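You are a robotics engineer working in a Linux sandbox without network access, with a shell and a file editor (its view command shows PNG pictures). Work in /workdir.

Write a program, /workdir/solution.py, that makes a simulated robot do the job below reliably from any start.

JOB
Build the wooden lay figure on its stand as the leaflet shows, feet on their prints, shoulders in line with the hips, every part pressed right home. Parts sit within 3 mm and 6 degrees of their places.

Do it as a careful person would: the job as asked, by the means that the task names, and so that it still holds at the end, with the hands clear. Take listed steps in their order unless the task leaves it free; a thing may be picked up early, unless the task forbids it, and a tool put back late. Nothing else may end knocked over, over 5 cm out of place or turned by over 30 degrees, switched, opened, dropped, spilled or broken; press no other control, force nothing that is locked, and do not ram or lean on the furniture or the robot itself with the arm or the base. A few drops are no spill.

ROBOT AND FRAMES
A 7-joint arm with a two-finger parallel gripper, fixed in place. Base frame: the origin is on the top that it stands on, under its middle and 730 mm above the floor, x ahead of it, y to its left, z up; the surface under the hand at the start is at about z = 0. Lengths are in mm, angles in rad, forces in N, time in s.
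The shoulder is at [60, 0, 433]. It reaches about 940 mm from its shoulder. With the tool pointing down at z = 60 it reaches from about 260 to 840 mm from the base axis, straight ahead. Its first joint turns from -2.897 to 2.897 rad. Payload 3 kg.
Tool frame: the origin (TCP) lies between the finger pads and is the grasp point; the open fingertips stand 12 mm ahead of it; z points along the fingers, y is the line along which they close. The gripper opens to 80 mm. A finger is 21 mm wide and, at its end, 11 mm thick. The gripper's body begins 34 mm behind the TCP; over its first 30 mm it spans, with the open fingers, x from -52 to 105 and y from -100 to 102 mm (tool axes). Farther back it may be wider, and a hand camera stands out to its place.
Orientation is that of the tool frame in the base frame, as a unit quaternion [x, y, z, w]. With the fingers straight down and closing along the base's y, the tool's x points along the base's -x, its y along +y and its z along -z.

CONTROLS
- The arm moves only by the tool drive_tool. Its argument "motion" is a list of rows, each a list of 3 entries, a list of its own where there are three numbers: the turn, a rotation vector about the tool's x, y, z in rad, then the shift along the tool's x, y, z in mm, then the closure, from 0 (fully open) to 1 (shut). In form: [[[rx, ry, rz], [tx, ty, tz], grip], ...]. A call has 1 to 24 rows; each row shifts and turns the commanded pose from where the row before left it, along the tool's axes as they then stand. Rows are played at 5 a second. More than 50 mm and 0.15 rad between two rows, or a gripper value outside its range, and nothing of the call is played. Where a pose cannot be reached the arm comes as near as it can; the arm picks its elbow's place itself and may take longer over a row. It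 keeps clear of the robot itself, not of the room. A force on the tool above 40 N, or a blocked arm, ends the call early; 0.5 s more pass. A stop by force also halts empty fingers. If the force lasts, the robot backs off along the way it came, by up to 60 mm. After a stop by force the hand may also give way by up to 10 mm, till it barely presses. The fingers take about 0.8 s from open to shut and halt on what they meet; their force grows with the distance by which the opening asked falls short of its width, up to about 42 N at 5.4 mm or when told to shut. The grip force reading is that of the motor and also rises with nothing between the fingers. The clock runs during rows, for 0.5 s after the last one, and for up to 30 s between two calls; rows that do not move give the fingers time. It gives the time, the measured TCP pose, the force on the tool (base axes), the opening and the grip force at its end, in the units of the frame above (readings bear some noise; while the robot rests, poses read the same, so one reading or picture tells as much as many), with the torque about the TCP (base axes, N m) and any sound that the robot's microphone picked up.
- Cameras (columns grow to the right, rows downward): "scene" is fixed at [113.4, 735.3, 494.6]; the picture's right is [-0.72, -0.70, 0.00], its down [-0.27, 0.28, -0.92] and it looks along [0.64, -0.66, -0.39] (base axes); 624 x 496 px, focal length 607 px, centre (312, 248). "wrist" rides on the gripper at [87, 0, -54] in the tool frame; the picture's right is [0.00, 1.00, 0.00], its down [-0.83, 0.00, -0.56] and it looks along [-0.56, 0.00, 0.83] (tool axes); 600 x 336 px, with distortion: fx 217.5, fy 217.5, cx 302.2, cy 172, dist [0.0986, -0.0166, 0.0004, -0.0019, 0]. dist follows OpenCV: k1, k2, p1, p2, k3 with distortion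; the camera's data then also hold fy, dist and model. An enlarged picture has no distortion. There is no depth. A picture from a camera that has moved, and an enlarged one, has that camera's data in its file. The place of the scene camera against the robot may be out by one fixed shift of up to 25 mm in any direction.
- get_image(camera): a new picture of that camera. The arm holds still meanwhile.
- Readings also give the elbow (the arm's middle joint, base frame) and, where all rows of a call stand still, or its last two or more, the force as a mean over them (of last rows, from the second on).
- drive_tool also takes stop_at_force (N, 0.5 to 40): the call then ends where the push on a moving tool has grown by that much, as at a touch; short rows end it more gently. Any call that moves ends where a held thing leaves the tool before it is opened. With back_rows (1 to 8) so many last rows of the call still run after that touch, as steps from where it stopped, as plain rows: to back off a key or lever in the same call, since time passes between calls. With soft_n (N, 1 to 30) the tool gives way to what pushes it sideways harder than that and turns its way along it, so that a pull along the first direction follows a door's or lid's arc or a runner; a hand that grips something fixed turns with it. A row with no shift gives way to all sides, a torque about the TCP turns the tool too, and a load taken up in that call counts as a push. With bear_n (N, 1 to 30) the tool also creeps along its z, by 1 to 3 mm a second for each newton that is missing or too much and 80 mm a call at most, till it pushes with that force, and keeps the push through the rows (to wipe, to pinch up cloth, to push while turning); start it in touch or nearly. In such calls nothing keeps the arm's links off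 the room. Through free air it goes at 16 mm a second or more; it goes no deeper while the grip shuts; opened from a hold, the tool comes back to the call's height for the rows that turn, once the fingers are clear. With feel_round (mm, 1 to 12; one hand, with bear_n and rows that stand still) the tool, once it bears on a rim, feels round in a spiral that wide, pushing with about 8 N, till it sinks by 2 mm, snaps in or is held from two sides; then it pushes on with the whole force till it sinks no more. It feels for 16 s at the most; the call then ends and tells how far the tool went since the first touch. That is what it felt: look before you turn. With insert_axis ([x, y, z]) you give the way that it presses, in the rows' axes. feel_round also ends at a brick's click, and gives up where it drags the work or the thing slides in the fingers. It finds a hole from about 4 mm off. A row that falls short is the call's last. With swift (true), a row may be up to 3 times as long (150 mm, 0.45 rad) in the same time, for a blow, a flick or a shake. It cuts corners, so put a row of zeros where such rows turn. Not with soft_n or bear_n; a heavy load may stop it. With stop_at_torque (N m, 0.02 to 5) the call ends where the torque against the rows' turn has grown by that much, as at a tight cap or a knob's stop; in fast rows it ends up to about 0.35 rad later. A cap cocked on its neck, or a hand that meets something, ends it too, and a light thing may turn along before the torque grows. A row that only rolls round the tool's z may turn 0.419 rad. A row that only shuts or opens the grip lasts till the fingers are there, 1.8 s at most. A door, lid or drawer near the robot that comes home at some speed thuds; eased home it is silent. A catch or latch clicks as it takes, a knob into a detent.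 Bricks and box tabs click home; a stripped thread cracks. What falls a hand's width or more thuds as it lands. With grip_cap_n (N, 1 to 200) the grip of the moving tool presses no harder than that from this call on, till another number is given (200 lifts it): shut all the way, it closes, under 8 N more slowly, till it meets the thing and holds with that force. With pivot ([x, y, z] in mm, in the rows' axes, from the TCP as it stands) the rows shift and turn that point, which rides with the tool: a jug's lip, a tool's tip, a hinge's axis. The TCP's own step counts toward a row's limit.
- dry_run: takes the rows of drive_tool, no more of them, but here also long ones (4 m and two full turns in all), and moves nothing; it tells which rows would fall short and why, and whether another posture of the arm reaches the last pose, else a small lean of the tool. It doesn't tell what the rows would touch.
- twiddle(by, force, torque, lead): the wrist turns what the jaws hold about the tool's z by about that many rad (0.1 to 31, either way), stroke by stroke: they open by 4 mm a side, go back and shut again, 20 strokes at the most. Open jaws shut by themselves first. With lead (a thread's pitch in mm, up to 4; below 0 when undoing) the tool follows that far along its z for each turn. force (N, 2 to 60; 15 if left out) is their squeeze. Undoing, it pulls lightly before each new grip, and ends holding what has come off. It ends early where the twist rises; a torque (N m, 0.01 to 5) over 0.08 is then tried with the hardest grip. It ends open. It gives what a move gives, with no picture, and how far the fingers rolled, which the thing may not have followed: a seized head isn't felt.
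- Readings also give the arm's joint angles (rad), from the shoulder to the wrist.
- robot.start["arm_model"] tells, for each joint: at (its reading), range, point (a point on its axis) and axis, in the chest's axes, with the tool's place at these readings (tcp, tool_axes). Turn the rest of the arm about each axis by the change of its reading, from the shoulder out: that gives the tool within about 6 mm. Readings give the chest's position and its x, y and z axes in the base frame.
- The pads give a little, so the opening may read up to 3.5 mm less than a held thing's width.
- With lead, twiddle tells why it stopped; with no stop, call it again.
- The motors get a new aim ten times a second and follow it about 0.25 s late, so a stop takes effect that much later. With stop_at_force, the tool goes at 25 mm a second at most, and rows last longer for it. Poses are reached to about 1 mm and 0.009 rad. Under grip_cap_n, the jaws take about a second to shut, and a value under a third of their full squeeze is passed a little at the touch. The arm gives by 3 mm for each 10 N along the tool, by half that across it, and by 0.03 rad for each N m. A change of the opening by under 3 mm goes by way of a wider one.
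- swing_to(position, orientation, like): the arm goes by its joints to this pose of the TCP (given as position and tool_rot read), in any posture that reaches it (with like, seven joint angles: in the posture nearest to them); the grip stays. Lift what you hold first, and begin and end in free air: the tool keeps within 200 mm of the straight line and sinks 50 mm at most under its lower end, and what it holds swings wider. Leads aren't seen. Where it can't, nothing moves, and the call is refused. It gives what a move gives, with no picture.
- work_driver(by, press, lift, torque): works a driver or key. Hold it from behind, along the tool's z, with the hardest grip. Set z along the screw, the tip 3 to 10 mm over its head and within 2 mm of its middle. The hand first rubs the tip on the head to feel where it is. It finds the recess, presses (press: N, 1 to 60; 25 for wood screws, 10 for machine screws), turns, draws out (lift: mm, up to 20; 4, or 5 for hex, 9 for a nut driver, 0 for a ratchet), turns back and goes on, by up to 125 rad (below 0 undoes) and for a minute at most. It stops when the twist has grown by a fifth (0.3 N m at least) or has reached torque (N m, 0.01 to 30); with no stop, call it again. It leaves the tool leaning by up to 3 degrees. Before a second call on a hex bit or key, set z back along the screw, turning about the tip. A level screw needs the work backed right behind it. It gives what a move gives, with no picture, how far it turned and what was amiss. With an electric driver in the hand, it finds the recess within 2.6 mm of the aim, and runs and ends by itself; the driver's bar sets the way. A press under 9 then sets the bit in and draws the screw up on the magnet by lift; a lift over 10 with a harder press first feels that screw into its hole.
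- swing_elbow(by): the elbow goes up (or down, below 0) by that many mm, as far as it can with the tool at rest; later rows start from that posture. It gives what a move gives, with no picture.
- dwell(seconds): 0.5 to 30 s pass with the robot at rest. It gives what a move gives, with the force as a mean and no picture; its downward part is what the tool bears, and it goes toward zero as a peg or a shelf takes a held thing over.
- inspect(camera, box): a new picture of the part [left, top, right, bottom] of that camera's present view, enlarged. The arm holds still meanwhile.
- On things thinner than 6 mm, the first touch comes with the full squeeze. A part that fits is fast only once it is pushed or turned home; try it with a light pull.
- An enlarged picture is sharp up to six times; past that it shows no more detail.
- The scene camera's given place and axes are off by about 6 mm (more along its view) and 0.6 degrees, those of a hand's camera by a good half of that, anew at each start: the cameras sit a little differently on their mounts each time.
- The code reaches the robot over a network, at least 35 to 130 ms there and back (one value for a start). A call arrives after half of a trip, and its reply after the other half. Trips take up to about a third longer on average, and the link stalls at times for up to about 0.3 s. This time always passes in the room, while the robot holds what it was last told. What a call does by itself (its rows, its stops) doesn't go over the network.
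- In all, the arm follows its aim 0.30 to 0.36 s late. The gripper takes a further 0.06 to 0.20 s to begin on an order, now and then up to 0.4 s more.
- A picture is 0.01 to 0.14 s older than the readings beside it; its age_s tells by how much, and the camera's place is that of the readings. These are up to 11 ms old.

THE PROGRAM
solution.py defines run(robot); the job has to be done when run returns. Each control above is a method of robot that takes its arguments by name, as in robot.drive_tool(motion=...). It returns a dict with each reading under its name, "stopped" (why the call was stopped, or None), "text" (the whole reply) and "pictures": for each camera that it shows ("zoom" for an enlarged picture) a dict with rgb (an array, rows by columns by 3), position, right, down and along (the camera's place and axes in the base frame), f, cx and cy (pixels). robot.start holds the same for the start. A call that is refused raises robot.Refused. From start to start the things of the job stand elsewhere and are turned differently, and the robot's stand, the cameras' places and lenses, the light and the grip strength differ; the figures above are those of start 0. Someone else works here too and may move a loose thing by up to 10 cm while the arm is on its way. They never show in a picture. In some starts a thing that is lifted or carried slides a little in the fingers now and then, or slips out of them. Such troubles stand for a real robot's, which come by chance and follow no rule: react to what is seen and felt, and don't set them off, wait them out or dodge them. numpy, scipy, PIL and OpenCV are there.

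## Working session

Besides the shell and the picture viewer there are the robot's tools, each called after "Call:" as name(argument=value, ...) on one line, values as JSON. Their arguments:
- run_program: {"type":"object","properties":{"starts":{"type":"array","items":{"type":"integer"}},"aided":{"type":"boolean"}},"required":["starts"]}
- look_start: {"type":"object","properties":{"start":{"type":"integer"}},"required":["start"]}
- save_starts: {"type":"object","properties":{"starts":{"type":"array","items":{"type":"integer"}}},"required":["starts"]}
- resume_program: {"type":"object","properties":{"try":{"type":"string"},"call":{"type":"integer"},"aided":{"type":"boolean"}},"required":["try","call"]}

Start 0 reads:
clock: 0.0
position: [476.5, 91.9, 330.6]
tool_rot: [0.0, 1.0, 0.0, 0.0]
force: [0.3, 0.3, -0.8]
moment: [-0.01, 0.0, 0.01]
grip_width: 80.1
grasp_force: 0.1
joint angles: [0.178, -0.213, 0.04, 2.594, 0.012, 0.759, 0.208]
elbow: [72.1, 4.1, 758.4]
chest position: [0.0, 0.1, 433.1]
chest axes: [[1.0, 0.0, 0.0], [0.0, 1.0, 0.0], [0.0, 0.0, 1.0]]
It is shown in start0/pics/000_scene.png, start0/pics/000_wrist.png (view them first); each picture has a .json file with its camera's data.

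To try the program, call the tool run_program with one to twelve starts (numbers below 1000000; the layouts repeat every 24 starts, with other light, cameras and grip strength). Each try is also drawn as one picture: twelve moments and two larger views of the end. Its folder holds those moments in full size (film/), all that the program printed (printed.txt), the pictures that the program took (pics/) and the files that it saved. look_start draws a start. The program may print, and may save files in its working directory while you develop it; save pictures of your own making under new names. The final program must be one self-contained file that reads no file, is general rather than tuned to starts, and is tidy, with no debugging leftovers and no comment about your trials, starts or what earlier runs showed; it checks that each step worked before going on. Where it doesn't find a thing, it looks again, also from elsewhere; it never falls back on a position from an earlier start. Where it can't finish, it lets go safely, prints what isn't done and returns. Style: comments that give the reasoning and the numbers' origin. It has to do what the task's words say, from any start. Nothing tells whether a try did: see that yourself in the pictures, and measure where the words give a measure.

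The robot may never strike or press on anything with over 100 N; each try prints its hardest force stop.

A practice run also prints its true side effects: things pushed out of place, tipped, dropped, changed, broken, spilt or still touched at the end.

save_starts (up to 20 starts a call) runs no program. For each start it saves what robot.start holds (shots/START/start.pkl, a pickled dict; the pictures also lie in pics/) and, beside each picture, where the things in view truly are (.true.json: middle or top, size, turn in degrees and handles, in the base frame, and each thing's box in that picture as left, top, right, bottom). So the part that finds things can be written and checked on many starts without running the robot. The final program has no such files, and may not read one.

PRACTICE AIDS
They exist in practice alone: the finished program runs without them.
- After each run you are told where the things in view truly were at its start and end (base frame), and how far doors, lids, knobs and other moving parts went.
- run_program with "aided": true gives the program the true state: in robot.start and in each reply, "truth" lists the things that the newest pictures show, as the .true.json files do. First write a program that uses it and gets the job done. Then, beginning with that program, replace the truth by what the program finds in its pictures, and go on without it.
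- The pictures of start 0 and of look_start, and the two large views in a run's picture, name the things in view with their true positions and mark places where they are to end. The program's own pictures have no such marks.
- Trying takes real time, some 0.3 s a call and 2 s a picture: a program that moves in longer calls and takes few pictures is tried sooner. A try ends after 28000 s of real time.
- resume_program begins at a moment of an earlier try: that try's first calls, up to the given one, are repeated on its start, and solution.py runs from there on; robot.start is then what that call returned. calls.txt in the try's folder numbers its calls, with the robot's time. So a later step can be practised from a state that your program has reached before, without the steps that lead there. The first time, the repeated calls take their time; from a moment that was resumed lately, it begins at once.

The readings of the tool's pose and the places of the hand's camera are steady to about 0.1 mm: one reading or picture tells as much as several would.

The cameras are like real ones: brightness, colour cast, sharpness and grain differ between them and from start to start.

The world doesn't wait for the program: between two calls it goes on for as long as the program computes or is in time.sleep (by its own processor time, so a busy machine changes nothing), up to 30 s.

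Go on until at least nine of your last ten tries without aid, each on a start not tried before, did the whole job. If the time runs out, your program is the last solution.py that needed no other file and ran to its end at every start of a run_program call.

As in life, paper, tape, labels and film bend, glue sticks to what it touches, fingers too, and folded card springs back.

```bash
cd /workdir; ls -laR . | head -50; for f in start0/pics/*.json; do echo $f; cat $f; echo; done; nproc; free -g; python3 -V
```

```text
.:
total 16
drwxr-xr-x  4 agent agent 4096 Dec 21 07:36 .
drwxr-xr-x 22 root  root  4096 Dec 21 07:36 ..
drwxr-xr-x  2 agent agent 4096 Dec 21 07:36 pics
drwxr-xr-x  3 agent agent 4096 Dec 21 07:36 start0

./pics:
total 8
drwxr-xr-x 2 agent agent 4096 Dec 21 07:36 .
drwxr-xr-x 4 agent agent 4096 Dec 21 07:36 ..

./start0:
total 12
drwxr-xr-x 3 agent agent 4096 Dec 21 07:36 .
drwxr-xr-x 4 agent agent 4096 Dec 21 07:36 ..
drwxr-xr-x 2 agent agent 4096 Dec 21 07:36 pics

./start0/pics:
total 728
drwxr-xr-x 2 agent agent   4096 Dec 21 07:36 .
drwxr-xr-x 3 agent agent   4096 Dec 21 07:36 ..
-rw-r--r-- 1 agent agent    196 Jan  1  1970 000_scene.json
-rw-r--r-- 1 agent agent 439328 Jan  1  1970 000_scene.png
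-rw-r--r-- 1 agent agent    270 Jan  1  1970 000_wrist.json
-rw-r--r-- 1 agent agent 286447 Jan  1  1970 000_wrist.png
start0/pics/000_scene.json
{"position": [113.4, 735.3, 494.6], "right": [-0.7185, -0.6955, 0.0], "down": [-0.2687, 0.2776, -0.9224], "along": [0.6415, -0.6627, -0.3864], "f": 606.9, "cx": 312.0, "cy": 248.0, "age_s": 0.092}
start0/pics/000_wrist.json
{"position": [389.6, 92.6, 382.7], "right": [-0.0007, 1.0, 0.0004], "down": [0.8267, 0.0003, 0.5626], "along": [0.5626, 0.0008, -0.8267], "f": 217.5, "cx": 302.2, "cy": 172.0, "fy": 217.5, "dist": [0.0986, -0.0166, 0.0004, -0.0019, 0], "model": "radial", "age_s": 0.096}
2
               total        used        free      shared  buff/cache   available
Mem:               3           0           3           0           0           3
Swap:              0           0           0
Python 3.13.15
```

View /workdir/start0/pics/000_scene.png

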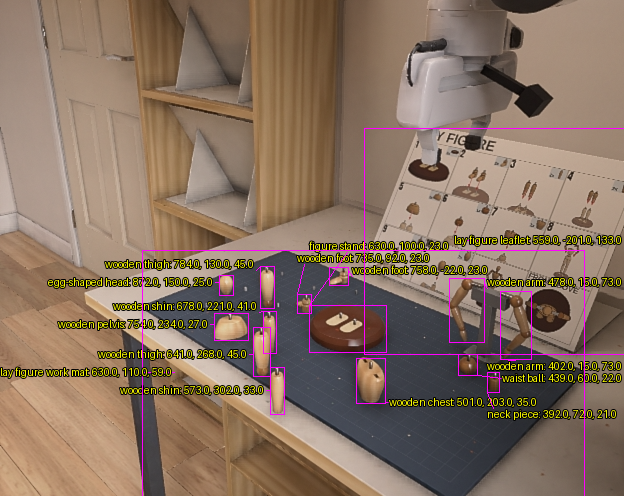

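View /workdir/start0/pics/000_wrist.png

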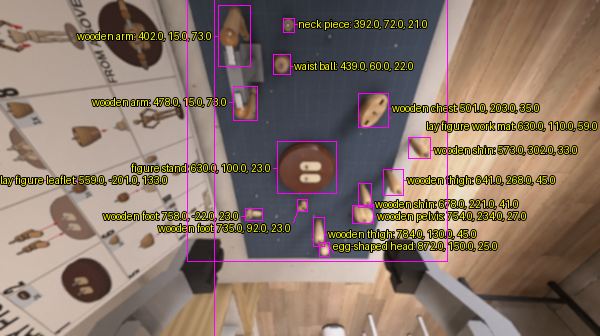

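Call:
save_starts(starts=[0,1,2,3,4,5,6,7,8,9,10,11])

```text
shots/0: start.pkl, pics/000_scene.true.json, pics/000_wrist.true.json
shots/1: start.pkl, pics/000_scene.true.json, pics/000_wrist.true.json
shots/2: start.pkl, pics/000_scene.true.json, pics/000_wrist.true.json
shots/3: start.pkl, pics/000_scene.true.json, pics/000_wrist.true.json
shots/4: start.pkl, pics/000_scene.true.json, pics/000_wrist.true.json
shots/5: start.pkl, pics/000_scene.true.json, pics/000_wrist.true.json
shots/6: start.pkl, pics/000_scene.true.json, pics/000_wrist.true.json
shots/7: start.pkl, pics/000_scene.true.json, pics/000_wrist.true.json
shots/8: start.pkl, pics/000_scene.true.json, pics/000_wrist.true.json
shots/9: start.pkl, pics/000_scene.true.json, pics/000_wrist.true.json
shots/10: start.pkl, pics/000_scene.true.json, pics/000_wrist.true.json
shots/11: start.pkl, pics/000_scene.true.json, pics/000_wrist.true.json
```

```bash
cd /workdir; ls -R shots/0; cat shots/0/pics/000_scene.true.json; echo; python3 -c "
import pickle
s=pickle.load(open('shots/0/start.pkl','rb'))
for k,v in s.items():
    if k=='pictures':
        for c,p in v.items(): print(c,{a:(b.shape if a=='rgb' else b) for a,b in p.items()})
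    else: print(k,v)
"; pip list 2>/dev/null; which gcc g++ cc clang
```

```text
shots/0:
pics
start.pkl

shots/0/pics:
000_scene.json
000_scene.png
000_scene.true.json
000_wrist.json
000_wrist.png
000_wrist.true.json
{"time_s": 0.0, "things": [{"name": "wooden pelvis", "centre": [754.0, 234.0, 27.0], "size": [51.0, 32.0, 38.0], "yaw": 65.0, "tilt": 0, "foot_top_z": [8.0, 46.0], "box": [214, 313, 248, 340]}, {"name": "wooden arm", "centre": [402.0, 15.0, 73.0], "size": [52.0, 18.0, 102.0], "yaw": -180.0, "tilt": 2, "foot_top_z": [21.0, 126.0], "box": [500, 291, 531, 359]}, {"name": "wooden arm", "centre": [478.0, 15.0, 73.0], "size": [52.0, 18.0, 102.0], "yaw": 0.0, "tilt": 2, "foot_top_z": [21.0, 126.0], "box": [449, 278, 484, 342]}, {"name": "wooden foot", "centre": [758.0, -22.0, 23.0], "size": [18.0, 37.0, 30.0], "yaw": 158.0, "tilt": 0, "foot_top_z": [8.0, 38.0], "box": [329, 267, 348, 285]}, {"name": "wooden shin", "centre": [678.0, 221.0, 41.0], "size": [18.0, 18.0, 66.0], "yaw": -148.0, "tilt": 0, "foot_top_z": [8.0, 74.0], "box": [263, 311, 276, 353]}, {"name": "wooden thigh", "centre": [784.0, 130.0, 45.0], "size": [23.0, 23.0, 74.0], "yaw": 125.0, "tilt": 0, "foot_top_z": [8.0, 82.0], "box": [260, 266, 274, 308]}, {"name": "wooden foot", "centre": [735.0, 92.0, 23.0], "size": [18.0, 37.0, 30.0], "yaw": 71.0, "tilt": 0, "foot_top_z": [8.0, 38.0], "box": [297, 294, 311, 313]}, {"name": "wooden shin", "centre": [573.0, 302.0, 33.0], "size": [18.0, 18.0, 66.0], "yaw": -60.0, "tilt": 0, "foot_top_z": [0.0, 66.0], "box": [270, 367, 284, 414]}, {"name": "wooden thigh", "centre": [641.0, 268.0, 45.0], "size": [23.0, 23.0, 74.0], "yaw": 131.0, "tilt": 0, "foot_top_z": [8.0, 82.0], "box": [253, 327, 270, 376]}, {"name": "waist ball", "centre": [439.0, 60.0, 22.0], "size":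 [27.0, 27.0, 27.0], "yaw": -40.0, "tilt": 0, "foot_top_z": [8.0, 35.0], "box": [458, 354, 477, 375]}, {"name": "wooden chest", "centre": [501.0, 203.0, 35.0], "size": [53.0, 33.0, 54.0], "yaw": -27.0, "tilt": 0, "foot_top_z": [8.0, 62.0], "box": [356, 358, 385, 403]}, {"name": "neck piece", "centre": [392.0, 72.0, 21.0], "size": [16.0, 16.0, 26.0], "yaw": -83.0, "tilt": 0, "foot_top_z": [8.0, 34.0], "box": [487, 372, 499, 392]}, {"name": "egg-shaped head", "centre": [872.0, 150.0, 25.0], "size": [25.0, 25.0, 34.0], "yaw": 70.0, "tilt": 0, "foot_top_z": [8.0, 42.0], "box": [219, 275, 233, 295]}, {"name": "figure stand", "centre": [630.0, 100.0, 23.0], "size": [120.0, 120.0, 30.0], "yaw": 180.0, "tilt": 0, "foot_top_z": [8.0, 38.0], "box": [309, 305, 386, 352]}, {"name": "lay figure work mat", "centre": [630.0, 110.0, 59.0], "size": [620.0, 340.0, 118.0], "yaw": -180.0, "tilt": 0, "foot_top_z": [0.0, 118.0], "box": [142, 250, 584, 496]}, {"name": "lay figure leaflet", "centre": [559.0, -201.0, 133.0], "size": [420.0, 193.0, 265.0], "yaw": 178.0, "tilt": 0, "foot_top_z": [0.0, 265.0], "box": [364, 128, 624, 354]}]}
stopped None
text clock: 0.0
position: [476.5, 91.9, 330.6]
tool_rot: [0.0, 1.0, 0.0, 0.0]
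force: [0.3, 0.3, -0.8]
moment: [-0.01, 0.0, 0.01]
grip_width: 80.1
grasp_force: 0.1
joint angles: [0.178, -0.213, 0.04, 2.594, 0.012, 0.759, 0.208]
elbow: [72.1, 4.1, 758.4]
chest position: [0.0, 0.1, 433.1]
chest axes: [[1.0, 0.0, 0.0], [0.0, 1.0, 0.0], [0.0, 0.0, 1.0]]
clock 0.0
position [476.5, 91.9, 330.6]
tool_rot [0.0, 1.0, 0.0, 0.0]
force [0.3, 0.3, -0.8]
moment [-0.01, 0.0, 0.01]
grip_width 80.1
grasp_force 0.1
joint angles [0.178, -0.213, 0.04, 2.594, 0.012, 0.759, 0.208]
elbow [72.1, 4.1, 758.4]
chest position [0.0, 0.1, 433.1]
chest axes [[1.0, 0.0, 0.0], [0.0, 1.0, 0.0], [0.0, 0.0, 1.0]]
scene {'position': array([113.4, 735.3, 494.6]), 'right': array([-0.7185, -0.6955,  0.    ]), 'down': array([-0.2687,  0.2776, -0.9224]), 'along': array([ 0.6415, -0.6627, -0.3864]), 'f': 606.9, 'cx': 312.0, 'cy': 248.0, 'age_s': 0.092, 'rgb': (496, 624, 3)}
wrist {'position': array([389.6,  92.6, 382.7]), 'right': array([-7.e-04,  1.e+00,  4.e-04]), 'down': array([8.267e-01, 3.000e-04, 5.626e-01]), 'along': array([ 5.626e-01,  8.000e-04, -8.267e-01]), 'f': 217.5, 'cx': 302.2, 'cy': 172.0, 'fy': 217.5, 'dist': array([ 0.0986, -0.0166,  0.0004, -0.0019,  0.    ]), 'model': 'radial', 'age_s': 0.096, 'rgb': (336, 600, 3)}
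arm_model {'at': [0.17767, -0.21223, 0.03979, 2.59408, 0.01222, 0.75957, 0.20769], 'range': [[-2.86234, 2.86234], [-1.72788, 1.72788], [-2.86234, 2.86234], [0.10472, 3.03687], [-2.86234, 2.86234], [-0.57596, 3.12414], [-3.64774, 2.07694]], 'point': [[60.0, 0.0, 0.0], [60.0, 0.0, 0.0], [-5.5, -11.8, 309.0], [73.2, 5.7, 326.3], [390.3, 73.6, 104.6], [390.3, 73.6, 104.6], [476.4, 91.7, -2.4]], 'axis': [[0.0, 0.0, 1.0], [-0.1767, 0.9843, 0.0], [-0.2073, -0.0372, 0.9776], [-0.2149, 0.9766, -0.0084], [0.6738, 0.142, -0.7252], [-0.2062, 0.9785, 0.0], [-0.0001, 0.0, -1.0]], 'slides': [False, False, False, False, False, False, False], 'tcp': [476.4, 91.7, -102.4], 'tool_axes': [[-1.0, 0.0001, 0.0001], [0.0001, 1.0, 0.0], [-0.0001, 0.0, -1.0]]}which: no gcc in (/usr/local/sbin:/usr/local/bin:/usr/sbin:/usr/bin:/sbin:/bin)
which: no g++ in (/usr/local/sbin:/usr/local/bin:/usr/sbin:/usr/bin:/sbin:/bin)
which: no cc in (/usr/local/sbin:/usr/local/bin:/usr/sbin:/usr/bin:/sbin:/bin)
which: no clang in (/usr/local/sbin:/usr/local/bin:/usr/sbin:/usr/bin:/sbin:/bin)
```

Call:
save_starts(starts=[12,13,14,15,16,17,18,19,20,21,22,23])

```text
shots/12: start.pkl, pics/000_scene.true.json, pics/000_wrist.true.json
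shots/13: start.pkl, pics/000_scene.true.json, pics/000_wrist.true.json
shots/14: start.pkl, pics/000_scene.true.json, pics/000_wrist.true.json
shots/15: start.pkl, pics/000_scene.true.json, pics/000_wrist.true.json
shots/16: start.pkl, pics/000_scene.true.json, pics/000_wrist.true.json
shots/17: start.pkl, pics/000_scene.true.json, pics/000_wrist.true.json
shots/18: start.pkl, pics/000_scene.true.json, pics/000_wrist.true.json
shots/19: start.pkl, pics/000_scene.true.json, pics/000_wrist.true.json
shots/20: start.pkl, pics/000_scene.true.json, pics/000_wrist.true.json
shots/21: start.pkl, pics/000_scene.true.json, pics/000_wrist.true.json
shots/22: start.pkl, pics/000_scene.true.json, pics/000_wrist.true.json
shots/23: start.pkl, pics/000_scene.true.json, pics/000_wrist.true.json
```

```bash
cd /workdir; mkdir -p v; python3 -c "
import pickle, json, numpy as np, cv2
for cam in ['scene','wrist']:
  for g in range(2):
    ims=[]
    for i in range(g*12,g*12+12):
        s=pickle.load(open(f'shots/{i}/start.pkl','rb'))
        im=s['pictures'][cam]['rgb'][:,:,::-1].copy()
        im=cv2.resize(im,(624,496) if cam=='scene' else (600,336))
        cv2.putText(im,str(i),(10,30),0,1,(0,255,0),2)
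        ims.append(im)
    cv2.imwrite(f'v/{cam}{g}.jpg',np.vstack([np.hstack(ims[r*3:r*3+3]) for r in range(4)]))
for i in range(24):
    s=pickle.load(open(f'shots/{i}/start.pkl','rb'))
    print(i,s['position'],s['tool_rot'],s['chest position'],s['pictures']['scene']['position'],s['pictures']['scene']['f'],s['pictures']['scene']['rgb'].shape,s['pictures']['wrist']['f'],s['pictures']['wrist']['rgb'].shape)
    t=json.load(open(f'shots/{i}/pics/000_scene.true.json'))['things']
    print('   ',len(t),[(x['name'][-7:],x['centre'],x['yaw']) for x in t if x['name'] in ('figure stand','lay figure work mat','lay figure leaflet','wooden arm')])
"
```

```text
0 [476.5, 91.9, 330.6] [0.0, 1.0, 0.0, 0.0] [0.0, 0.1, 433.1] [113.4 735.3 494.6] 606.9 (496, 624, 3) 217.5 (336, 600, 3)
    16 [('den arm', [402.0, 15.0, 73.0], -180.0), ('den arm', [478.0, 15.0, 73.0], 0.0), ('e stand', [630.0, 100.0, 23.0], 180.0), ('ork mat', [630.0, 110.0, 59.0], -180.0), ('leaflet', [559.0, -201.0, 133.0], 178.0)]
1 [187.8, 434.6, 316.3] [0.0, 1.0, 0.0, 0.0] [0.2, -0.0, 433.1] [ 583.3 1228.8  353.2] 638.4 (496, 624, 3) 217.5 (336, 600, 3)
    15 [('den arm', [380.0, 118.0, 73.0], -135.0), ('den arm', [434.0, 172.0, 73.0], 45.0), ('e stand', [481.0, 339.0, 23.0], -135.0), ('ork mat', [474.0, 346.0, 59.0], -135.0)]
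2 [464.4, 164.2, 303.0] [0.0, 1.0, 0.0, 0.0] [-0.2, -0.1, 433.1] [ 704.3 1543.   540.7] 681.4 (496, 624, 3) 217.5 (336, 600, 3)
    16 [('den arm', [309.0, 189.0, 73.0], -135.0), ('den arm', [423.0, 205.0, 14.0], 114.0), ('leaflet', [593.0, 177.0, 133.0], -140.0), ('e stand', [410.0, 410.0, 23.0], -135.0), ('ork mat', [403.0, 417.0, 59.0], -135.0)]
3 [435.5, 296.3, 249.4] [0.0, 1.0, 0.0, 0.0] [-0.3, 0.1, 432.9] [1365.   358.7  382.6] 604.5 (496, 624, 3) 217.5 (336, 600, 3)
    15 [('den arm', [276.0, -114.0, 12.0], -68.0), ('den arm', [428.0, -85.0, 73.0], 0.0), ('ork mat', [580.0, 10.0, 59.0], 180.0), ('e stand', [580.0, 0.0, 23.0], 180.0)]
4 [144.6, 395.1, 352.2] [0.0, 1.0, 0.0, 0.0] [0.1, 0.1, 433.0] [ 672.8 1625.9  412.6] 681.4 (496, 624, 3) 217.5 (336, 600, 3)
    15 [('den arm', [275.0, 275.0, 33.0], -121.0), ('den arm', [292.0, 243.0, 73.0], 45.0), ('e stand', [339.0, 410.0, 23.0], -135.0), ('ork mat', [332.0, 417.0, 59.0], -135.0)]
5 [75.1, 549.5, 259.9] [0.0, 1.0, 0.0, 0.0] [-0.0, -0.1, 433.0] [ 688.1 1191.2  461.1] 670.7 (496, 624, 3) 217.5 (336, 600, 3)
    13 [('den arm', [309.0, 118.0, 73.0], -135.0), ('den arm', [363.0, 172.0, 73.0], 45.0)]
6 [313.7, 341.2, 307.5] [0.0, 1.0, 0.0, 0.0] [-0.1, -0.1, 433.0] [-144.8  775.5  352.8] 608.6 (496, 624, 3) 217.5 (336, 600, 3)
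    15 [('den arm', [252.0, 115.0, 73.0], -180.0), ('den arm', [328.0, 115.0, 73.0], 0.0), ('e stand', [480.0, 200.0, 23.0], 180.0), ('ork mat', [480.0, 210.0, 59.0], -180.0)]
7 [516.2, -111.6, 352.0] [0.0, 1.0, 0.0, 0.0] [0.3, 0.2, 432.9] [1214.8  571.   444.2] 641.0 (496, 624, 3) 217.5 (336, 600, 3)
    16 [('den arm', [352.0, 15.0, 73.0], -180.0), ('den arm', [506.0, -6.0, 33.0], 158.0), ('leaflet', [577.0, -201.0, 133.0], 176.0), ('e stand', [580.0, 100.0, 23.0], -180.0), ('ork mat', [580.0, 110.0, 59.0], -180.0)]
8 [533.8, 159.4, 302.1] [0.0, 1.0, 0.0, 0.0] [0.0, -0.1, 433.0] [1255.3  583.8  414.3] 538.5 (496, 624, 3) 217.5 (336, 600, 3)
    16 [('den arm', [240.0, 128.0, 15.0], -25.0), ('den arm', [378.0, 65.0, 73.0], 0.0), ('e stand', [530.0, 150.0, 23.0], -180.0), ('ork mat', [530.0, 160.0, 59.0], -180.0), ('leaflet', [539.0, -163.0, 133.0], -176.0)]
9 [485.1, 8.6, 261.4] [0.0, 1.0, 0.0, 0.0] [-0.1, 0.0, 432.9] [1168.   801.4  422.3] 681.4 (496, 624, 3) 217.5 (336, 600, 3)
    16 [('den arm', [252.0, 115.0, 73.0], -180.0), ('den arm', [328.0, 115.0, 73.0], 0.0), ('leaflet', [429.0, -109.0, 133.0], -170.0), ('e stand', [480.0, 200.0, 23.0], 180.0), ('ork mat', [480.0, 210.0, 59.0], -180.0)]
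10 [452.9, 329.2, 314.1] [0.0, 1.0, 0.0, 0.0] [-0.0, 0.1, 432.8] [-128.7  623.   412.7] 670.1 (496, 624, 3) 217.5 (336, 600, 3)
    15 [('den arm', [352.0, 15.0, 73.0], -180.0), ('den arm', [494.0, -24.0, 14.0], -180.0), ('e stand', [580.0, 100.0, 23.0], -180.0), ('ork mat', [580.0, 110.0, 59.0], -180.0)]
11 [449.6, -129.5, 273.0] [0.0, 1.0, 0.0, 0.0] [-0.1, -0.1, 433.0] [1303.5  553.4  363.3] 576.9 (496, 624, 3) 217.5 (336, 600, 3)
    16 [('den arm', [352.0, 15.0, 73.0], -180.0), ('den arm', [428.0, 15.0, 73.0], 0.0), ('leaflet', [627.0, -205.0, 133.0], -175.0), ('e stand', [580.0, 100.0, 23.0], 180.0), ('ork mat', [580.0, 110.0, 59.0], -180.0)]
12 [205.8, 390.4, 318.0] [0.0, 1.0, 0.0, 0.0] [-0.0, -0.1, 433.0] [ 716.5 1212.6  319.2] 562.5 (496, 624, 3) 217.5 (336, 600, 3)
    16 [('den arm', [238.0, 259.0, 73.0], -135.0), ('den arm', [292.0, 313.0, 73.0], 45.0), ('e stand', [340.0, 481.0, 23.0], -135.0), ('ork mat', [332.0, 488.0, 59.0], -135.0), ('leaflet', [549.0, 251.0, 133.0], -130.0)]
13 [429.7, 112.6, 257.7] [0.0, 1.0, 0.0, 0.0] [0.1, 0.2, 432.9] [1257.3  539.   341.9] 681.4 (496, 624, 3) 217.5 (336, 600, 3)
    16 [('den arm', [252.0, 15.0, 73.0], -180.0), ('den arm', [328.0, 15.0, 73.0], 0.0), ('e stand', [480.0, 100.0, 23.0], 180.0), ('ork mat', [480.0, 110.0, 59.0], -180.0), ('leaflet', [428.0, -184.0, 133.0], -178.0)]
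14 [482.9, 46.8, 356.3] [0.0, 1.0, 0.0, 0.0] [0.2, -0.1, 432.9] [1330.7  526.5  343.2] 545.5 (496, 624, 3) 217.5 (336, 600, 3)
    16 [('den arm', [352.0, -35.0, 73.0], -180.0), ('den arm', [428.0, -35.0, 73.0], 0.0), ('e stand', [580.0, 50.0, 23.0], 180.0), ('ork mat', [580.0, 60.0, 59.0], -180.0), ('leaflet', [698.0, -229.0, 133.0], -179.0)]
15 [454.6, 169.1, 340.1] [0.0, 1.0, 0.0, 0.0] [-0.2, 0.0, 432.9] [ 356.  1575.5  578.5] 681.4 (496, 624, 3) 217.5 (336, 600, 3)
    16 [('den arm', [238.0, 118.0, 73.0], -135.0), ('den arm', [307.0, 200.0, 15.0], -92.0), ('leaflet', [514.0, 74.0, 133.0], -133.0), ('e stand', [339.0, 339.0, 23.0], -135.0), ('ork mat', [332.0, 346.0, 59.0], -135.0)]
16 [210.5, 413.3, 268.9] [0.0, 1.0, 0.0, 0.0] [-0.0, 0.0, 432.9] [1058.2  892.8  320.6] 546.7 (496, 624, 3) 217.5 (336, 600, 3)
    13 [('den arm', [352.0, 115.0, 73.0], -180.0), ('den arm', [428.0, 115.0, 73.0], 0.0)]
17 [282.6, 320.4, 340.4] [0.0, 1.0, 0.0, 0.0] [0.1, -0.0, 432.9] [-686.6  355.2  625.5] 681.4 (496, 624, 3) 217.5 (336, 600, 3)
    15 [('den arm', [401.0, 245.0, 15.0], -85.0), ('den arm', [434.0, 172.0, 73.0], 45.0), ('e stand', [481.0, 339.0, 23.0], -135.0), ('ork mat', [474.0, 346.0, 59.0], -135.0)]
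18 [372.2, -266.2, 318.5] [0.0, 1.0, 0.0, 0.0] [0.2, 0.0, 432.9] [-85.3 557.5 368.1] 513.7 (496, 624, 3) 217.5 (336, 600, 3)
    14 [('den arm', [402.0, -35.0, 73.0], -180.0), ('den arm', [478.0, -35.0, 73.0], 0.0), ('leaflet', [612.0, -237.0, 133.0], -179.0)]
19 [483.7, -37.8, 282.6] [0.0, 1.0, 0.0, 0.0] [0.0, 0.1, 432.9] [ -6.4 789.7 346.7] 595.3 (496, 624, 3) 217.5 (336, 600, 3)
    16 [('den arm', [402.0, 15.0, 73.0], -180.0), ('den arm', [478.0, 15.0, 73.0], 0.0), ('leaflet', [615.0, -197.0, 133.0], 175.0), ('e stand', [630.0, 100.0, 23.0], 180.0), ('ork mat', [630.0, 110.0, 59.0], -180.0)]
20 [481.8, 285.1, 291.2] [0.0, 1.0, 0.0, 0.0] [-0.0, 0.0, 432.8] [1656.9  672.5  465.3] 681.4 (496, 624, 3) 217.5 (336, 600, 3)
    15 [('den arm', [352.0, 65.0, 73.0], -180.0), ('den arm', [428.0, 65.0, 73.0], 0.0), ('e stand', [580.0, 150.0, 23.0], 180.0), ('ork mat', [580.0, 160.0, 59.0], -180.0)]
21 [382.5, -232.0, 331.3] [0.0, 1.0, 0.0, 0.0] [0.0, 0.1, 433.1] [1286.6 -403.4  490.5] 641.0 (496, 624, 3) 217.5 (336, 600, 3)
    16 [('den arm', [260.0, -238.0, 73.0], 135.0), ('den arm', [313.0, -292.0, 73.0], -45.0), ('e stand', [481.0, -339.0, 23.0], 135.0), ('ork mat', [488.0, -332.0, 59.0], 135.0), ('leaflet', [214.0, -509.0, 133.0], 141.0)]
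22 [382.7, 255.8, 272.0] [0.0, 1.0, 0.0, 0.0] [-0.0, -0.1, 433.0] [1409.   992.6  598.4] 681.4 (496, 624, 3) 217.5 (336, 600, 3)
    15 [('den arm', [352.0, 15.0, 73.0], -180.0), ('den arm', [428.0, 15.0, 73.0], 0.0), ('e stand', [580.0, 100.0, 23.0], 180.0), ('ork mat', [580.0, 110.0, 59.0], -180.0)]
23 [376.3, 289.1, 253.9] [0.0, 1.0, 0.0, 0.0] [0.0, 0.1, 432.8] [1267.9  473.   329.2] 600.8 (496, 624, 3) 217.5 (336, 600, 3)
    15 [('den arm', [302.0, 15.0, 73.0], -180.0), ('den arm', [378.0, 15.0, 73.0], 0.0), ('e stand', [530.0, 100.0, 23.0], 180.0), ('ork mat', [530.0, 110.0, 59.0], -180.0)]
```

View /workdir/v/scene0.jpg

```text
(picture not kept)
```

```bash
cd /workdir; python3 -c "
import pickle, json, numpy as np, cv2
for i in range(24):
    T={}
    al=[]
    for cam in ['scene','wrist']:
      for x in json.load(open(f'shots/{i}/pics/000_{cam}.true.json'))['things']:
        T[(x['name'],tuple(x['centre']))]=x
    t=list(T.values())
    m=[x for x in t if x['name']=='lay figure work mat']
    print(i,len(t),[(x['centre'],x['yaw']) for x in m])
    for x in t:
        if x['tilt']>2 or x['foot_top_z'][0] not in (8,21) and 'lay' not in x['name'] or set(x)-{'name','centre','size','yaw','tilt','foot_top_z','box'}: print('     ',{k:v for k,v in x.items() if k!='box'})
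"
```

```text
0 16 [([630.0, 110.0, 59.0], -180.0)]
      {'name': 'wooden shin', 'centre': [573.0, 302.0, 33.0], 'size': [18.0, 18.0, 66.0], 'yaw': -60.0, 'tilt': 0, 'foot_top_z': [0.0, 66.0]}
1 15 [([474.0, 346.0, 59.0], -135.0)]
      {'name': 'wooden foot', 'centre': [441.0, 596.0, 8.0], 'size': [18.0, 37.0, 30.0], 'yaw': -37.0, 'tilt': 93, 'foot_top_z': [-2.0, 18.0]}
2 16 [([403.0, 417.0, 59.0], -135.0)]
      {'name': 'wooden pelvis', 'centre': [251.0, 113.0, 24.0], 'size': [51.0, 32.0, 38.0], 'yaw': 109.0, 'tilt': 18, 'foot_top_z': [-2.0, 50.0]}
      {'name': 'wooden arm', 'centre': [423.0, 205.0, 14.0], 'size': [52.0, 18.0, 102.0], 'yaw': 114.0, 'tilt': 88, 'foot_top_z': [2.0, 26.0]}
3 15 [([580.0, 10.0, 59.0], 180.0)]
      {'name': 'wooden pelvis', 'centre': [300.0, -174.0, 24.0], 'size': [51.0, 32.0, 38.0], 'yaw': -95.0, 'tilt': 13, 'foot_top_z': [0.0, 49.0]}
      {'name': 'wooden arm', 'centre': [276.0, -114.0, 12.0], 'size': [52.0, 18.0, 102.0], 'yaw': -68.0, 'tilt': 92, 'foot_top_z': [-5.0, 28.0]}
      {'name': 'waist ball', 'centre': [564.0, 193.0, 17.0], 'size': [27.0, 27.0, 27.0], 'yaw': -177.0, 'tilt': 28, 'foot_top_z': [-2.0, 35.0]}
4 15 [([332.0, 417.0, 59.0], -135.0)]
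      {'name': 'wooden arm', 'centre': [275.0, 275.0, 33.0], 'size': [52.0, 18.0, 102.0], 'yaw': -121.0, 'tilt': 115, 'foot_top_z': [-12.0, 78.0]}
5 13 []
      {'name': 'egg-shaped head', 'centre': [360.0, 47.0, 17.0], 'size': [25.0, 25.0, 34.0], 'yaw': -35.0, 'tilt': 0, 'foot_top_z': [0.0, 34.0]}
6 15 [([480.0, 210.0, 59.0], -180.0)]
      {'name': 'wooden shin', 'centre': [815.0, 333.0, 33.0], 'size': [18.0, 18.0, 66.0], 'yaw': 118.0, 'tilt': 0, 'foot_top_z': [0.0, 66.0]}
      {'name': 'wooden chest', 'centre': [609.0, 400.0, 27.0], 'size': [53.0, 33.0, 54.0], 'yaw': -2.0, 'tilt': 0, 'foot_top_z': [0.0, 54.0]}
7 16 [([580.0, 110.0, 59.0], -180.0)]
      {'name': 'wooden arm', 'centre': [506.0, -6.0, 33.0], 'size': [52.0, 18.0, 102.0], 'yaw': 158.0, 'tilt': 115, 'foot_top_z': [-12.0, 78.0]}
8 16 [([530.0, 160.0, 59.0], -180.0)]
      {'name': 'wooden pelvis', 'centre': [686.0, 344.0, 23.0], 'size': [51.0, 32.0, 38.0], 'yaw': 172.0, 'tilt': 19, 'foot_top_z': [-1.0, 48.0]}
      {'name': 'wooden arm', 'centre': [240.0, 128.0, 15.0], 'size': [52.0, 18.0, 102.0], 'yaw': -25.0, 'tilt': 87, 'foot_top_z': [2.0, 27.0]}
      {'name': 'wooden foot', 'centre': [743.0, 349.0, 15.0], 'size': [18.0, 37.0, 30.0], 'yaw': -178.0, 'tilt': 0, 'foot_top_z': [0.0, 30.0]}
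      {'name': 'wooden foot', 'centre': [501.0, 351.0, 15.0], 'size': [18.0, 37.0, 30.0], 'yaw': -28.0, 'tilt': 0, 'foot_top_z': [0.0, 30.0]}
      {'name': 'neck piece', 'centre': [197.0, 104.0, 7.0], 'size': [16.0, 16.0, 26.0], 'yaw': -96.0, 'tilt': 93, 'foot_top_z': [-4.0, 18.0]}
9 16 [([480.0, 210.0, 59.0], -180.0)]
      {'name': 'wooden pelvis', 'centre': [650.0, 396.0, 23.0], 'size': [51.0, 32.0, 38.0], 'yaw': 16.0, 'tilt': 17, 'foot_top_z': [-2.0, 48.0]}
      {'name': 'neck piece', 'centre': [483.0, 395.0, 7.0], 'size': [16.0, 16.0, 26.0], 'yaw': -1.0, 'tilt': 93, 'foot_top_z': [-4.0, 18.0]}
10 15 [([580.0, 110.0, 59.0], -180.0)]
      {'name': 'wooden arm', 'centre': [494.0, -24.0, 14.0], 'size': [52.0, 18.0, 102.0], 'yaw': -180.0, 'tilt': 88, 'foot_top_z': [0.0, 28.0]}
      {'name': 'wooden shin', 'centre': [762.0, 307.0, 33.0], 'size': [18.0, 18.0, 66.0], 'yaw': 118.0, 'tilt': 0, 'foot_top_z': [0.0, 66.0]}
      {'name': 'waist ball', 'centre': [237.0, 191.0, 14.0], 'size': [27.0, 27.0, 27.0], 'yaw': 174.0, 'tilt': 0, 'foot_top_z': [0.0, 27.0]}
11 16 [([580.0, 110.0, 59.0], -180.0)]
      {'name': 'wooden thigh', 'centre': [771.0, 291.0, 37.0], 'size': [23.0, 23.0, 74.0], 'yaw': -122.0, 'tilt': 0, 'foot_top_z': [0.0, 74.0]}
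      {'name': 'waist ball', 'centre': [632.0, 294.0, 16.0], 'size': [27.0, 27.0, 27.0], 'yaw': -103.0, 'tilt': 26, 'foot_top_z': [-2.0, 35.0]}
12 16 [([332.0, 488.0, 59.0], -135.0)]
      {'name': 'wooden foot', 'centre': [266.0, 692.0, 15.0], 'size': [18.0, 37.0, 30.0], 'yaw': -78.0, 'tilt': 0, 'foot_top_z': [0.0, 30.0]}
      {'name': 'wooden foot', 'centre': [207.0, 624.0, 15.0], 'size': [18.0, 37.0, 30.0], 'yaw': 103.0, 'tilt': 0, 'foot_top_z': [0.0, 30.0]}
      {'name': 'waist ball', 'centre': [166.0, 582.0, 16.0], 'size': [27.0, 27.0, 27.0], 'yaw': 89.0, 'tilt': 31, 'foot_top_z': [-4.0, 37.0]}
13 16 [([480.0, 110.0, 59.0], -180.0)]
      {'name': 'egg-shaped head', 'centre': [804.0, 244.0, 17.0], 'size': [25.0, 25.0, 34.0], 'yaw': 67.0, 'tilt': 0, 'foot_top_z': [0.0, 34.0]}
14 16 [([580.0, 60.0, 59.0], -180.0)]
      {'name': 'wooden foot', 'centre': [481.0, 241.0, 20.0], 'size': [18.0, 37.0, 30.0], 'yaw': 6.0, 'tilt': 21, 'foot_top_z': [-1.0, 41.0]}
      {'name': 'wooden chest', 'centre': [240.0, 16.0, 16.0], 'size': [53.0, 33.0, 54.0], 'yaw': 90.0, 'tilt': 93, 'foot_top_z': [-2.0, 34.0]}
15 16 [([332.0, 346.0, 59.0], -135.0)]
      {'name': 'wooden pelvis', 'centre': [289.0, 556.0, 25.0], 'size': [51.0, 32.0, 38.0], 'yaw': 83.0, 'tilt': 20, 'foot_top_z': [-3.0, 53.0]}
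      {'name': 'wooden arm', 'centre': [307.0, 200.0, 15.0], 'size': [52.0, 18.0, 102.0], 'yaw': -92.0, 'tilt': 87, 'foot_top_z': [2.0, 27.0]}
      {'name': 'wooden foot', 'centre': [187.0, 479.0, 15.0], 'size': [18.0, 37.0, 30.0], 'yaw': 62.0, 'tilt': 0, 'foot_top_z': [0.0, 30.0]}
      {'name': 'egg-shaped head', 'centre': [249.0, 265.0, 20.0], 'size': [25.0, 25.0, 34.0], 'yaw': 85.0, 'tilt': 84, 'foot_top_z': [3.0, 37.0]}
16 13 []
      {'name': 'waist ball', 'centre': [238.0, 254.0, 14.0], 'size': [27.0, 27.0, 27.0], 'yaw': 24.0, 'tilt': 0, 'foot_top_z': [0.0, 27.0]}
17 15 [([474.0, 346.0, 59.0], -135.0)]
      {'name': 'wooden arm', 'centre': [401.0, 245.0, 15.0], 'size': [52.0, 18.0, 102.0], 'yaw': -85.0, 'tilt': 87, 'foot_top_z': [2.0, 27.0]}
      {'name': 'waist ball', 'centre': [434.0, 49.0, 17.0], 'size': [27.0, 27.0, 27.0], 'yaw': 42.0, 'tilt': 29, 'foot_top_z': [-2.0, 35.0]}
18 14 []
      {'name': 'wooden shin', 'centre': [698.0, 241.0, 33.0], 'size': [18.0, 18.0, 66.0], 'yaw': -29.0, 'tilt': 0, 'foot_top_z': [0.0, 66.0]}
19 16 [([630.0, 110.0, 59.0], -180.0)]
      {'name': 'wooden foot', 'centre': [824.0, 297.0, 19.0], 'size': [18.0, 37.0, 30.0], 'yaw': -158.0, 'tilt': 15, 'foot_top_z': [-1.0, 39.0]}
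      {'name': 'waist ball', 'centre': [280.0, 228.0, 14.0], 'size': [27.0, 27.0, 27.0], 'yaw': -91.0, 'tilt': 0, 'foot_top_z': [0.0, 27.0]}
20 15 [([580.0, 160.0, 59.0], -180.0)]
      {'name': 'wooden shin', 'centre': [589.0, 340.0, 33.0], 'size': [18.0, 18.0, 66.0], 'yaw': 0.0, 'tilt': 0, 'foot_top_z': [0.0, 66.0]}
21 16 [([488.0, -332.0, 59.0], 135.0)]
22 15 [([580.0, 110.0, 59.0], -180.0)]
      {'name': 'wooden foot', 'centre': [515.0, 299.0, 15.0], 'size': [18.0, 37.0, 30.0], 'yaw': -4.0, 'tilt': 0, 'foot_top_z': [0.0, 30.0]}
23 15 [([530.0, 110.0, 59.0], -180.0)]
      {'name': 'waist ball', 'centre': [345.0, 303.0, 14.0], 'size': [27.0, 27.0, 27.0], 'yaw': 61.0, 'tilt': 0, 'foot_top_z': [0.0, 27.0]}
      {'name': 'wooden chest', 'centre': [172.0, 103.0, 27.0], 'size': [53.0, 33.0, 54.0], 'yaw': -170.0, 'tilt': 0, 'foot_top_z': [0.0, 54.0]}
      {'name': 'neck piece', 'centre': [403.0, 301.0, 13.0], 'size': [16.0, 16.0, 26.0], 'yaw': -119.0, 'tilt': 0, 'foot_top_z': [0.0, 26.0]}
```

View /workdir/v/scene1.jpg

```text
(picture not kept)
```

```bash
cd /workdir; cat > solution.py <<'EOF'
import numpy as np, pickle, time
from scipy.spatial.transform import Rotation as Rot
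def run(robot):
    s=robot.start
    print(s.keys())
    print(s.get('truth'))
    t=[x for x in s['truth'] if 'leaflet' in x['name']][0]
    l,tp,r,b=t['box']
    print(t)
    res=robot.inspect(camera='scene',box=[l,tp,r,b])
    print(res['text']); print({k:(v.shape if k=='rgb' else v) for k,v in res['pictures']['zoom'].items()})
    w=(r-l)/2;h=(b-tp)/2
    for i in range(2):
        for j in range(2):
            res=robot.inspect(camera='scene',box=[int(l+i*w-10*i),int(tp+j*h-10*j),int(l+i*w+w),int(tp+j*h+h)])
    for x in s['truth']:
        if 'lay fig' in x['name']: continue
        l,tp,r,b=x['box']
        cx,cy=(l+r)//2,(tp+b)//2
        res=robot.inspect(camera='scene',box=[cx-50,cy-40,cx+50,cy+40])
        print(x['name'],{k:(v.shape if k=='rgb' else v) for k,v in res['pictures']['zoom'].items()})
    res=robot.inspect(camera='wrist',box=[200,100,300,156])
    print(res['text']); print({k:(v.shape if k=='rgb' else v) for k,v in res['pictures']['zoom'].items()})
    res=robot.drive_tool(motion=[[[0,0,0],[0,0,20],0]])
    print(res['text'], res.keys(), res['pictures'].keys())
    res=robot.get_image(camera='wrist')
    print(res['text'], res.keys())
    res=robot.dry_run(motion=[[[0,0,0],[-500,0,20],0]])
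    print(res['text'], res.keys())
    res=robot.dry_run(motion=[[[0,0,0],[-50,0,20],0]])
    print(res['text'], res.keys())
EOF
```

```text
(no output)
```

Call:
run_program(starts=[9], aided=true)

```text
start 9: the program crashed; ended at 0 s after 0 calls; force stops 0; side effects: none; picture: runs/003_start9/film.png
truly, at the start (base frame, mm): wooden pelvis middle [650.0, 396.0, 23.0], turned 16.0 degrees; wooden arm middle [252.0, 115.0, 73.0], turned -180.0 degrees; wooden arm middle [328.0, 115.0, 73.0], turned 0.0 degrees; wooden foot middle [740.0, 298.0, 23.0], turned 166.0 degrees; wooden shin middle [460.0, 347.0, 41.0], turned -12.0 degrees; wooden thigh middle [783.0, 240.0, 45.0], turned -179.0 degrees; wooden foot middle [595.0, 334.0, 23.0], turned 79.0 degrees; wooden shin middle [285.0, 238.0, 41.0], turned 34.0 degrees; wooden thigh middle [523.0, 366.0, 45.0], turned -71.0 degrees; waist ball middle [436.0, 296.0, 22.0], turned -130.0 degrees; wooden chest middle [634.0, 149.0, 35.0], turned 58.0 degrees; neck piece middle [483.0, 395.0, 7.0], turned -1.0 degrees; egg-shaped head middle [761.0, 185.0, 25.0], turned 19.0 degrees; lay figure leaflet middle [429.0, -109.0, 133.0], turned -170.0 degrees; figure stand middle [480.0, 200.0, 23.0], turned 180.0 degrees; lay figure work mat middle [480.0, 210.0, 59.0], turned -180.0 degrees
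truly, at the end (base frame, mm): wooden pelvis middle [650.0, 396.0, 23.0], turned 16.0 degrees; wooden arm middle [252.0, 115.0, 73.0], turned -180.0 degrees; wooden arm middle [328.0, 115.0, 73.0], turned 0.0 degrees; wooden foot middle [740.0, 298.0, 23.0], turned 166.0 degrees; wooden shin middle [460.0, 347.0, 41.0], turned -12.0 degrees; wooden thigh middle [783.0, 240.0, 45.0], turned -179.0 degrees; wooden foot middle [595.0, 334.0, 23.0], turned 79.0 degrees; wooden shin middle [285.0, 238.0, 41.0], turned 34.0 degrees; wooden thigh middle [523.0, 366.0, 45.0], turned -71.0 degrees; waist ball middle [436.0, 296.0, 22.0], turned -130.0 degrees; wooden chest middle [634.0, 149.0, 35.0], turned 58.0 degrees; neck piece middle [483.0, 395.0, 7.0], turned -1.0 degrees; egg-shaped head middle [761.0, 185.0, 25.0], turned 19.0 degrees; lay figure leaflet middle [429.0, -109.0, 133.0], turned -170.0 degrees; figure stand middle [480.0, 200.0, 23.0], turned 180.0 degrees; lay figure work mat middle [480.0, 210.0, 59.0], turned -180.0 degrees
8.0], 'yaw': 16.0, 'tilt': 17, 'foot_top_z': [-2.0, 48.0]}, {'name': 'wooden arm', 'centre': [252.0, 115.0, 73.0], 'size': [52.0, 18.0, 102.0], 'yaw': -180.0, 'tilt': 2, 'foot_top_z': [21.0, 126.0]}, {'name': 'wooden arm', 'centre': [328.0, 115.0, 73.0], 'size': [52.0, 18.0, 102.0], 'yaw': 0.0, 'tilt': 2, 'foot_top_z': [21.0, 126.0]}, {'name': 'wooden foot', 'centre': [740.0, 298.0, 23.0], 'size': [18.0, 37.0, 30.0], 'yaw': 166.0, 'tilt': 0, 'foot_top_z': [8.0, 38.0]}, {'name': 'wooden shin', 'centre': [460.0, 347.0, 41.0], 'size': [18.0, 18.0, 66.0], 'yaw': -12.0, 'tilt': 0, 'foot_top_z': [8.0, 74.0]}, {'name': 'wooden thigh', 'centre': [783.0, 240.0, 45.0], 'size': [23.0, 23.0, 74.0], 'yaw': -179.0, 'tilt': 0, 'foot_top_z': [8.0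, 82.0]}, {'name': 'wooden foot', 'centre': [595.0, 334.0, 23.0], 'size': [18.0, 37.0, 30.0], 'yaw': 79.0, 'tilt': 0, 'foot_top_z': [8.0, 38.0]}, {'name': 'wooden shin', 'centre': [285.0, 238.0, 41.0], 'size': [18.0, 18.0, 66.0], 'yaw': 34.0, 'tilt': 0, 'foot_top_z': [8.0, 74.0]}, {'name': 'wooden thigh', 'centre': [523.0, 366.0, 45.0], 'size': [23.0, 23.0, 74.0], 'yaw': -71.0, 'tilt': 0, 'foot_top_z': [8.0, 82.0]}, {'name': 'waist ball', 'centre': [436.0, 296.0, 22.0], 'size': [27.0, 27.0, 27.0], 'yaw': -130.0, 'tilt': 0, 'foot_top_z': [8.0, 35.0]}, {'name': 'wooden chest', 'centre': [634.0, 149.0, 35.0], 'size': [53.0, 33.0, 54.0], 'yaw': 58.0, 'tilt': 0, 'foot_top_z': [8.0, 62.0]}, {'name': 'neck piece', 'centre': [483.0, 395.0, 7.0], 'size': [16.0, 16.0, 26.0], 'yaw': -1.0, 'tilt': 93, 'foot_top_z': [-4.0, 18.0]}, {'name': 'egg-shaped head', 'centre': [761.0, 185.0, 25.0], 'size': [25.0, 25.0, 34.0], 'yaw': 19.0, 'tilt': 0, 'foot_top_z': [8.0, 42.0]}, {'name': 'lay figure leaflet', 'centre': [429.0, -109.0, 133.0], 'size': [420.0, 193.0, 265.0], 'yaw': -170.0, 'tilt': 0, 'foot_top_z': [0.0, 265.0]}, {'name': 'figure stand', 'centre': [480.0, 200.0, 23.0], 'size': [120.0, 120.0, 30.0], 'yaw': 180.0, 'tilt': 0, 'foot_top_z': [8.0, 38.0]}, {'name': 'lay figure work mat', 'centre': [480.0, 210.0, 59.0], 'size': [620.0, 340.0, 118.0], 'yaw': -180.0, 'tilt': 0, 'foot_top_z': [0.0, 118.0]}]
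Traceback (most recent call last):
  File "solution.py", line 8, in run
    l,tp,r,b=t['box']
             ~^^^^^^^
KeyError: 'box'
```

```bash
cd /workdir; cat > solution.py <<'EOF'
import numpy as np, pickle, time
from scipy.spatial.transform import Rotation as Rot
def proj(p,X):
    d=np.array(X)-p['position']; z=d@p['along']
    return p['cx']+p['f']*(d@p['right'])/z, p['cy']+p['f']*(d@p['down'])/z
def run(robot):
    s=robot.start
    l,tp,r,b=0,115,260,340
    res=robot.inspect(camera='scene',box=[l,tp,r,b])
    print(res['text']); print({k:(v.shape if k=='rgb' else v) for k,v in res['pictures']['zoom'].items()})
    w=(r-l)/2;h=(b-tp)/2
    for i in range(2):
        for j in range(2):
            res=robot.inspect(camera='scene',box=[int(l+i*w-10*i),int(tp+j*h-10*j),int(l+i*w+w),int(tp+j*h+h)])
    for x in s['truth']:
        if 'lay fig' in x['name']: continue
        cx,cy=map(int,proj(s['pictures']['scene'],x['centre']))
        cy=min(cy,455)
        res=robot.inspect(camera='scene',box=[cx-50,cy-40,cx+50,cy+40])
    res=robot.inspect(camera='wrist',box=[200,100,300,156])
    print(res['text']); print({k:(v.shape if k=='rgb' else v) for k,v in res['pictures']['zoom'].items()})
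    res=robot.drive_tool(motion=[[[0,0,0],[0,0,20],0]])
    print(res['text'], res.keys(), res['pictures'].keys())
    res=robot.get_image(camera='wrist')
    print(res['text'], res.keys())
    res=robot.dry_run(motion=[[[0,0,0],[-500,0,20],0]])
    print(res['text'], res.keys())
    res=robot.dry_run(motion=[[[0,0,0],[-50,0,20],0]])
    print(res['text'], res.keys())
EOF
```

```text
(no output)
```

Call:
run_program(starts=[9], aided=true)

```text
start 9: the program ran to its end; ended at 3 s after 24 calls; force stops 0; side effects: none; picture: runs/004_start9/film.png
truly, at the start (base frame, mm): wooden pelvis middle [650.0, 396.0, 23.0], turned 16.0 degrees; wooden arm middle [252.0, 115.0, 73.0], turned -180.0 degrees; wooden arm middle [328.0, 115.0, 73.0], turned 0.0 degrees; wooden foot middle [740.0, 298.0, 23.0], turned 166.0 degrees; wooden shin middle [460.0, 347.0, 41.0], turned -12.0 degrees; wooden thigh middle [783.0, 240.0, 45.0], turned -179.0 degrees; wooden foot middle [595.0, 334.0, 23.0], turned 79.0 degrees; wooden shin middle [285.0, 238.0, 41.0], turned 34.0 degrees; wooden thigh middle [523.0, 366.0, 45.0], turned -71.0 degrees; waist ball middle [436.0, 296.0, 22.0], turned -130.0 degrees; wooden chest middle [634.0, 149.0, 35.0], turned 58.0 degrees; neck piece middle [483.0, 395.0, 7.0], turned -1.0 degrees; egg-shaped head middle [761.0, 185.0, 25.0], turned 19.0 degrees; lay figure leaflet middle [429.0, -109.0, 133.0], turned -170.0 degrees; figure stand middle [480.0, 200.0, 23.0], turned 180.0 degrees; lay figure work mat middle [480.0, 210.0, 59.0], turned -180.0 degrees
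truly, at the end (base frame, mm): wooden pelvis middle [650.0, 396.0, 23.0], turned 16.0 degrees; wooden arm middle [252.0, 115.0, 73.0], turned -180.0 degrees; wooden arm middle [328.0, 115.0, 73.0], turned 0.0 degrees; wooden foot middle [740.0, 298.0, 23.0], turned 166.0 degrees; wooden shin middle [460.0, 347.0, 41.0], turned -12.0 degrees; wooden thigh middle [783.0, 240.0, 45.0], turned -179.0 degrees; wooden foot middle [595.0, 334.0, 23.0], turned 79.0 degrees; wooden shin middle [285.0, 238.0, 41.0], turned 34.0 degrees; wooden thigh middle [523.0, 366.0, 45.0], turned -71.0 degrees; waist ball middle [436.0, 296.0, 22.0], turned -130.0 degrees; wooden chest middle [634.0, 149.0, 35.0], turned 58.0 degrees; neck piece middle [483.0, 395.0, 7.0], turned -1.0 degrees; egg-shaped head middle [761.0, 185.0, 25.0], turned 19.0 degrees; lay figure leaflet middle [429.0, -109.0, 133.0], turned -170.0 degrees; figure stand middle [480.0, 200.0, 23.0], turned 180.0 degrees; lay figure work mat middle [480.0, 210.0, 59.0], turned -180.0 degrees
2.20 times; it has an f, cx and cy of its own
{'position': array([1168. ,  801.4,  422.3]), 'right': array([-0.5879,  0.8089,  0.    ]), 'down': array([ 0.2475,  0.1799, -0.952 ]), 'along': array([-0.7701, -0.5597, -0.306 ]), 'f': 1502.1, 'cx': 687.8, 'cy': 293.2, 'age_s': 0.109, 'rgb': (496, 624, 3)}
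5.97 times; it has an f, cx and cy of its own
{'position': array([397.7,   9.9, 313.1]), 'right': array([-6.e-04,  1.e+00, -5.e-04]), 'down': array([8.270e-01, 8.000e-04, 5.622e-01]), 'along': array([ 5.622e-01, -1.000e-04, -8.270e-01]), 'f': 1297.7, 'cx': 604.4, 'cy': 425.3, 'age_s': 0.141, 'rgb': (332, 600, 3)}
clock: 2.5
position: [484.5, 8.3, 241.4]
tool_rot: [0.0, 1.0, 0.0, 0.0]
force: [0.3, 0.3, -0.4]
moment: [0.0, 0.01, 0.02]
grip_width: 80.1
grasp_force: 0.1
joint angles: [0.133, 0.003, -0.113, 2.649, 0.002, 0.49, 0.017]
elbow: [143.1, 2.3, 748.7]
joints allow a turn about the tool's z of: [1.92, -3.665]
chest position: [-0.1, 0.0, 432.9]
chest axes: [[1.0, 0.0, 0.0], [0.0, 1.0, 0.0], [0.0, 0.0, 1.0]] dict_keys(['stopped', 'text', 'clock', 'position', 'tool_rot', 'force', 'moment', 'grip_width', 'grasp_force', 'joint angles', 'elbow', "joints allow a turn about the tool's z of", 'chest position', 'chest axes', 'truth', 'pictures']) dict_keys([])
taken dict_keys(['stopped', 'text', 'taken', 'truth', 'pictures'])
would fall short: row 1 (row 1: the arm is stretched; short by 119.0 mm and 0.0 rad; no clear posture reaches the last pose from here) dict_keys(['stopped', 'text', 'would fall short', 'truth', 'pictures'])
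every row is in reach dict_keys(['stopped', 'text', 'every row is in reach', 'truth', 'pictures'])
```

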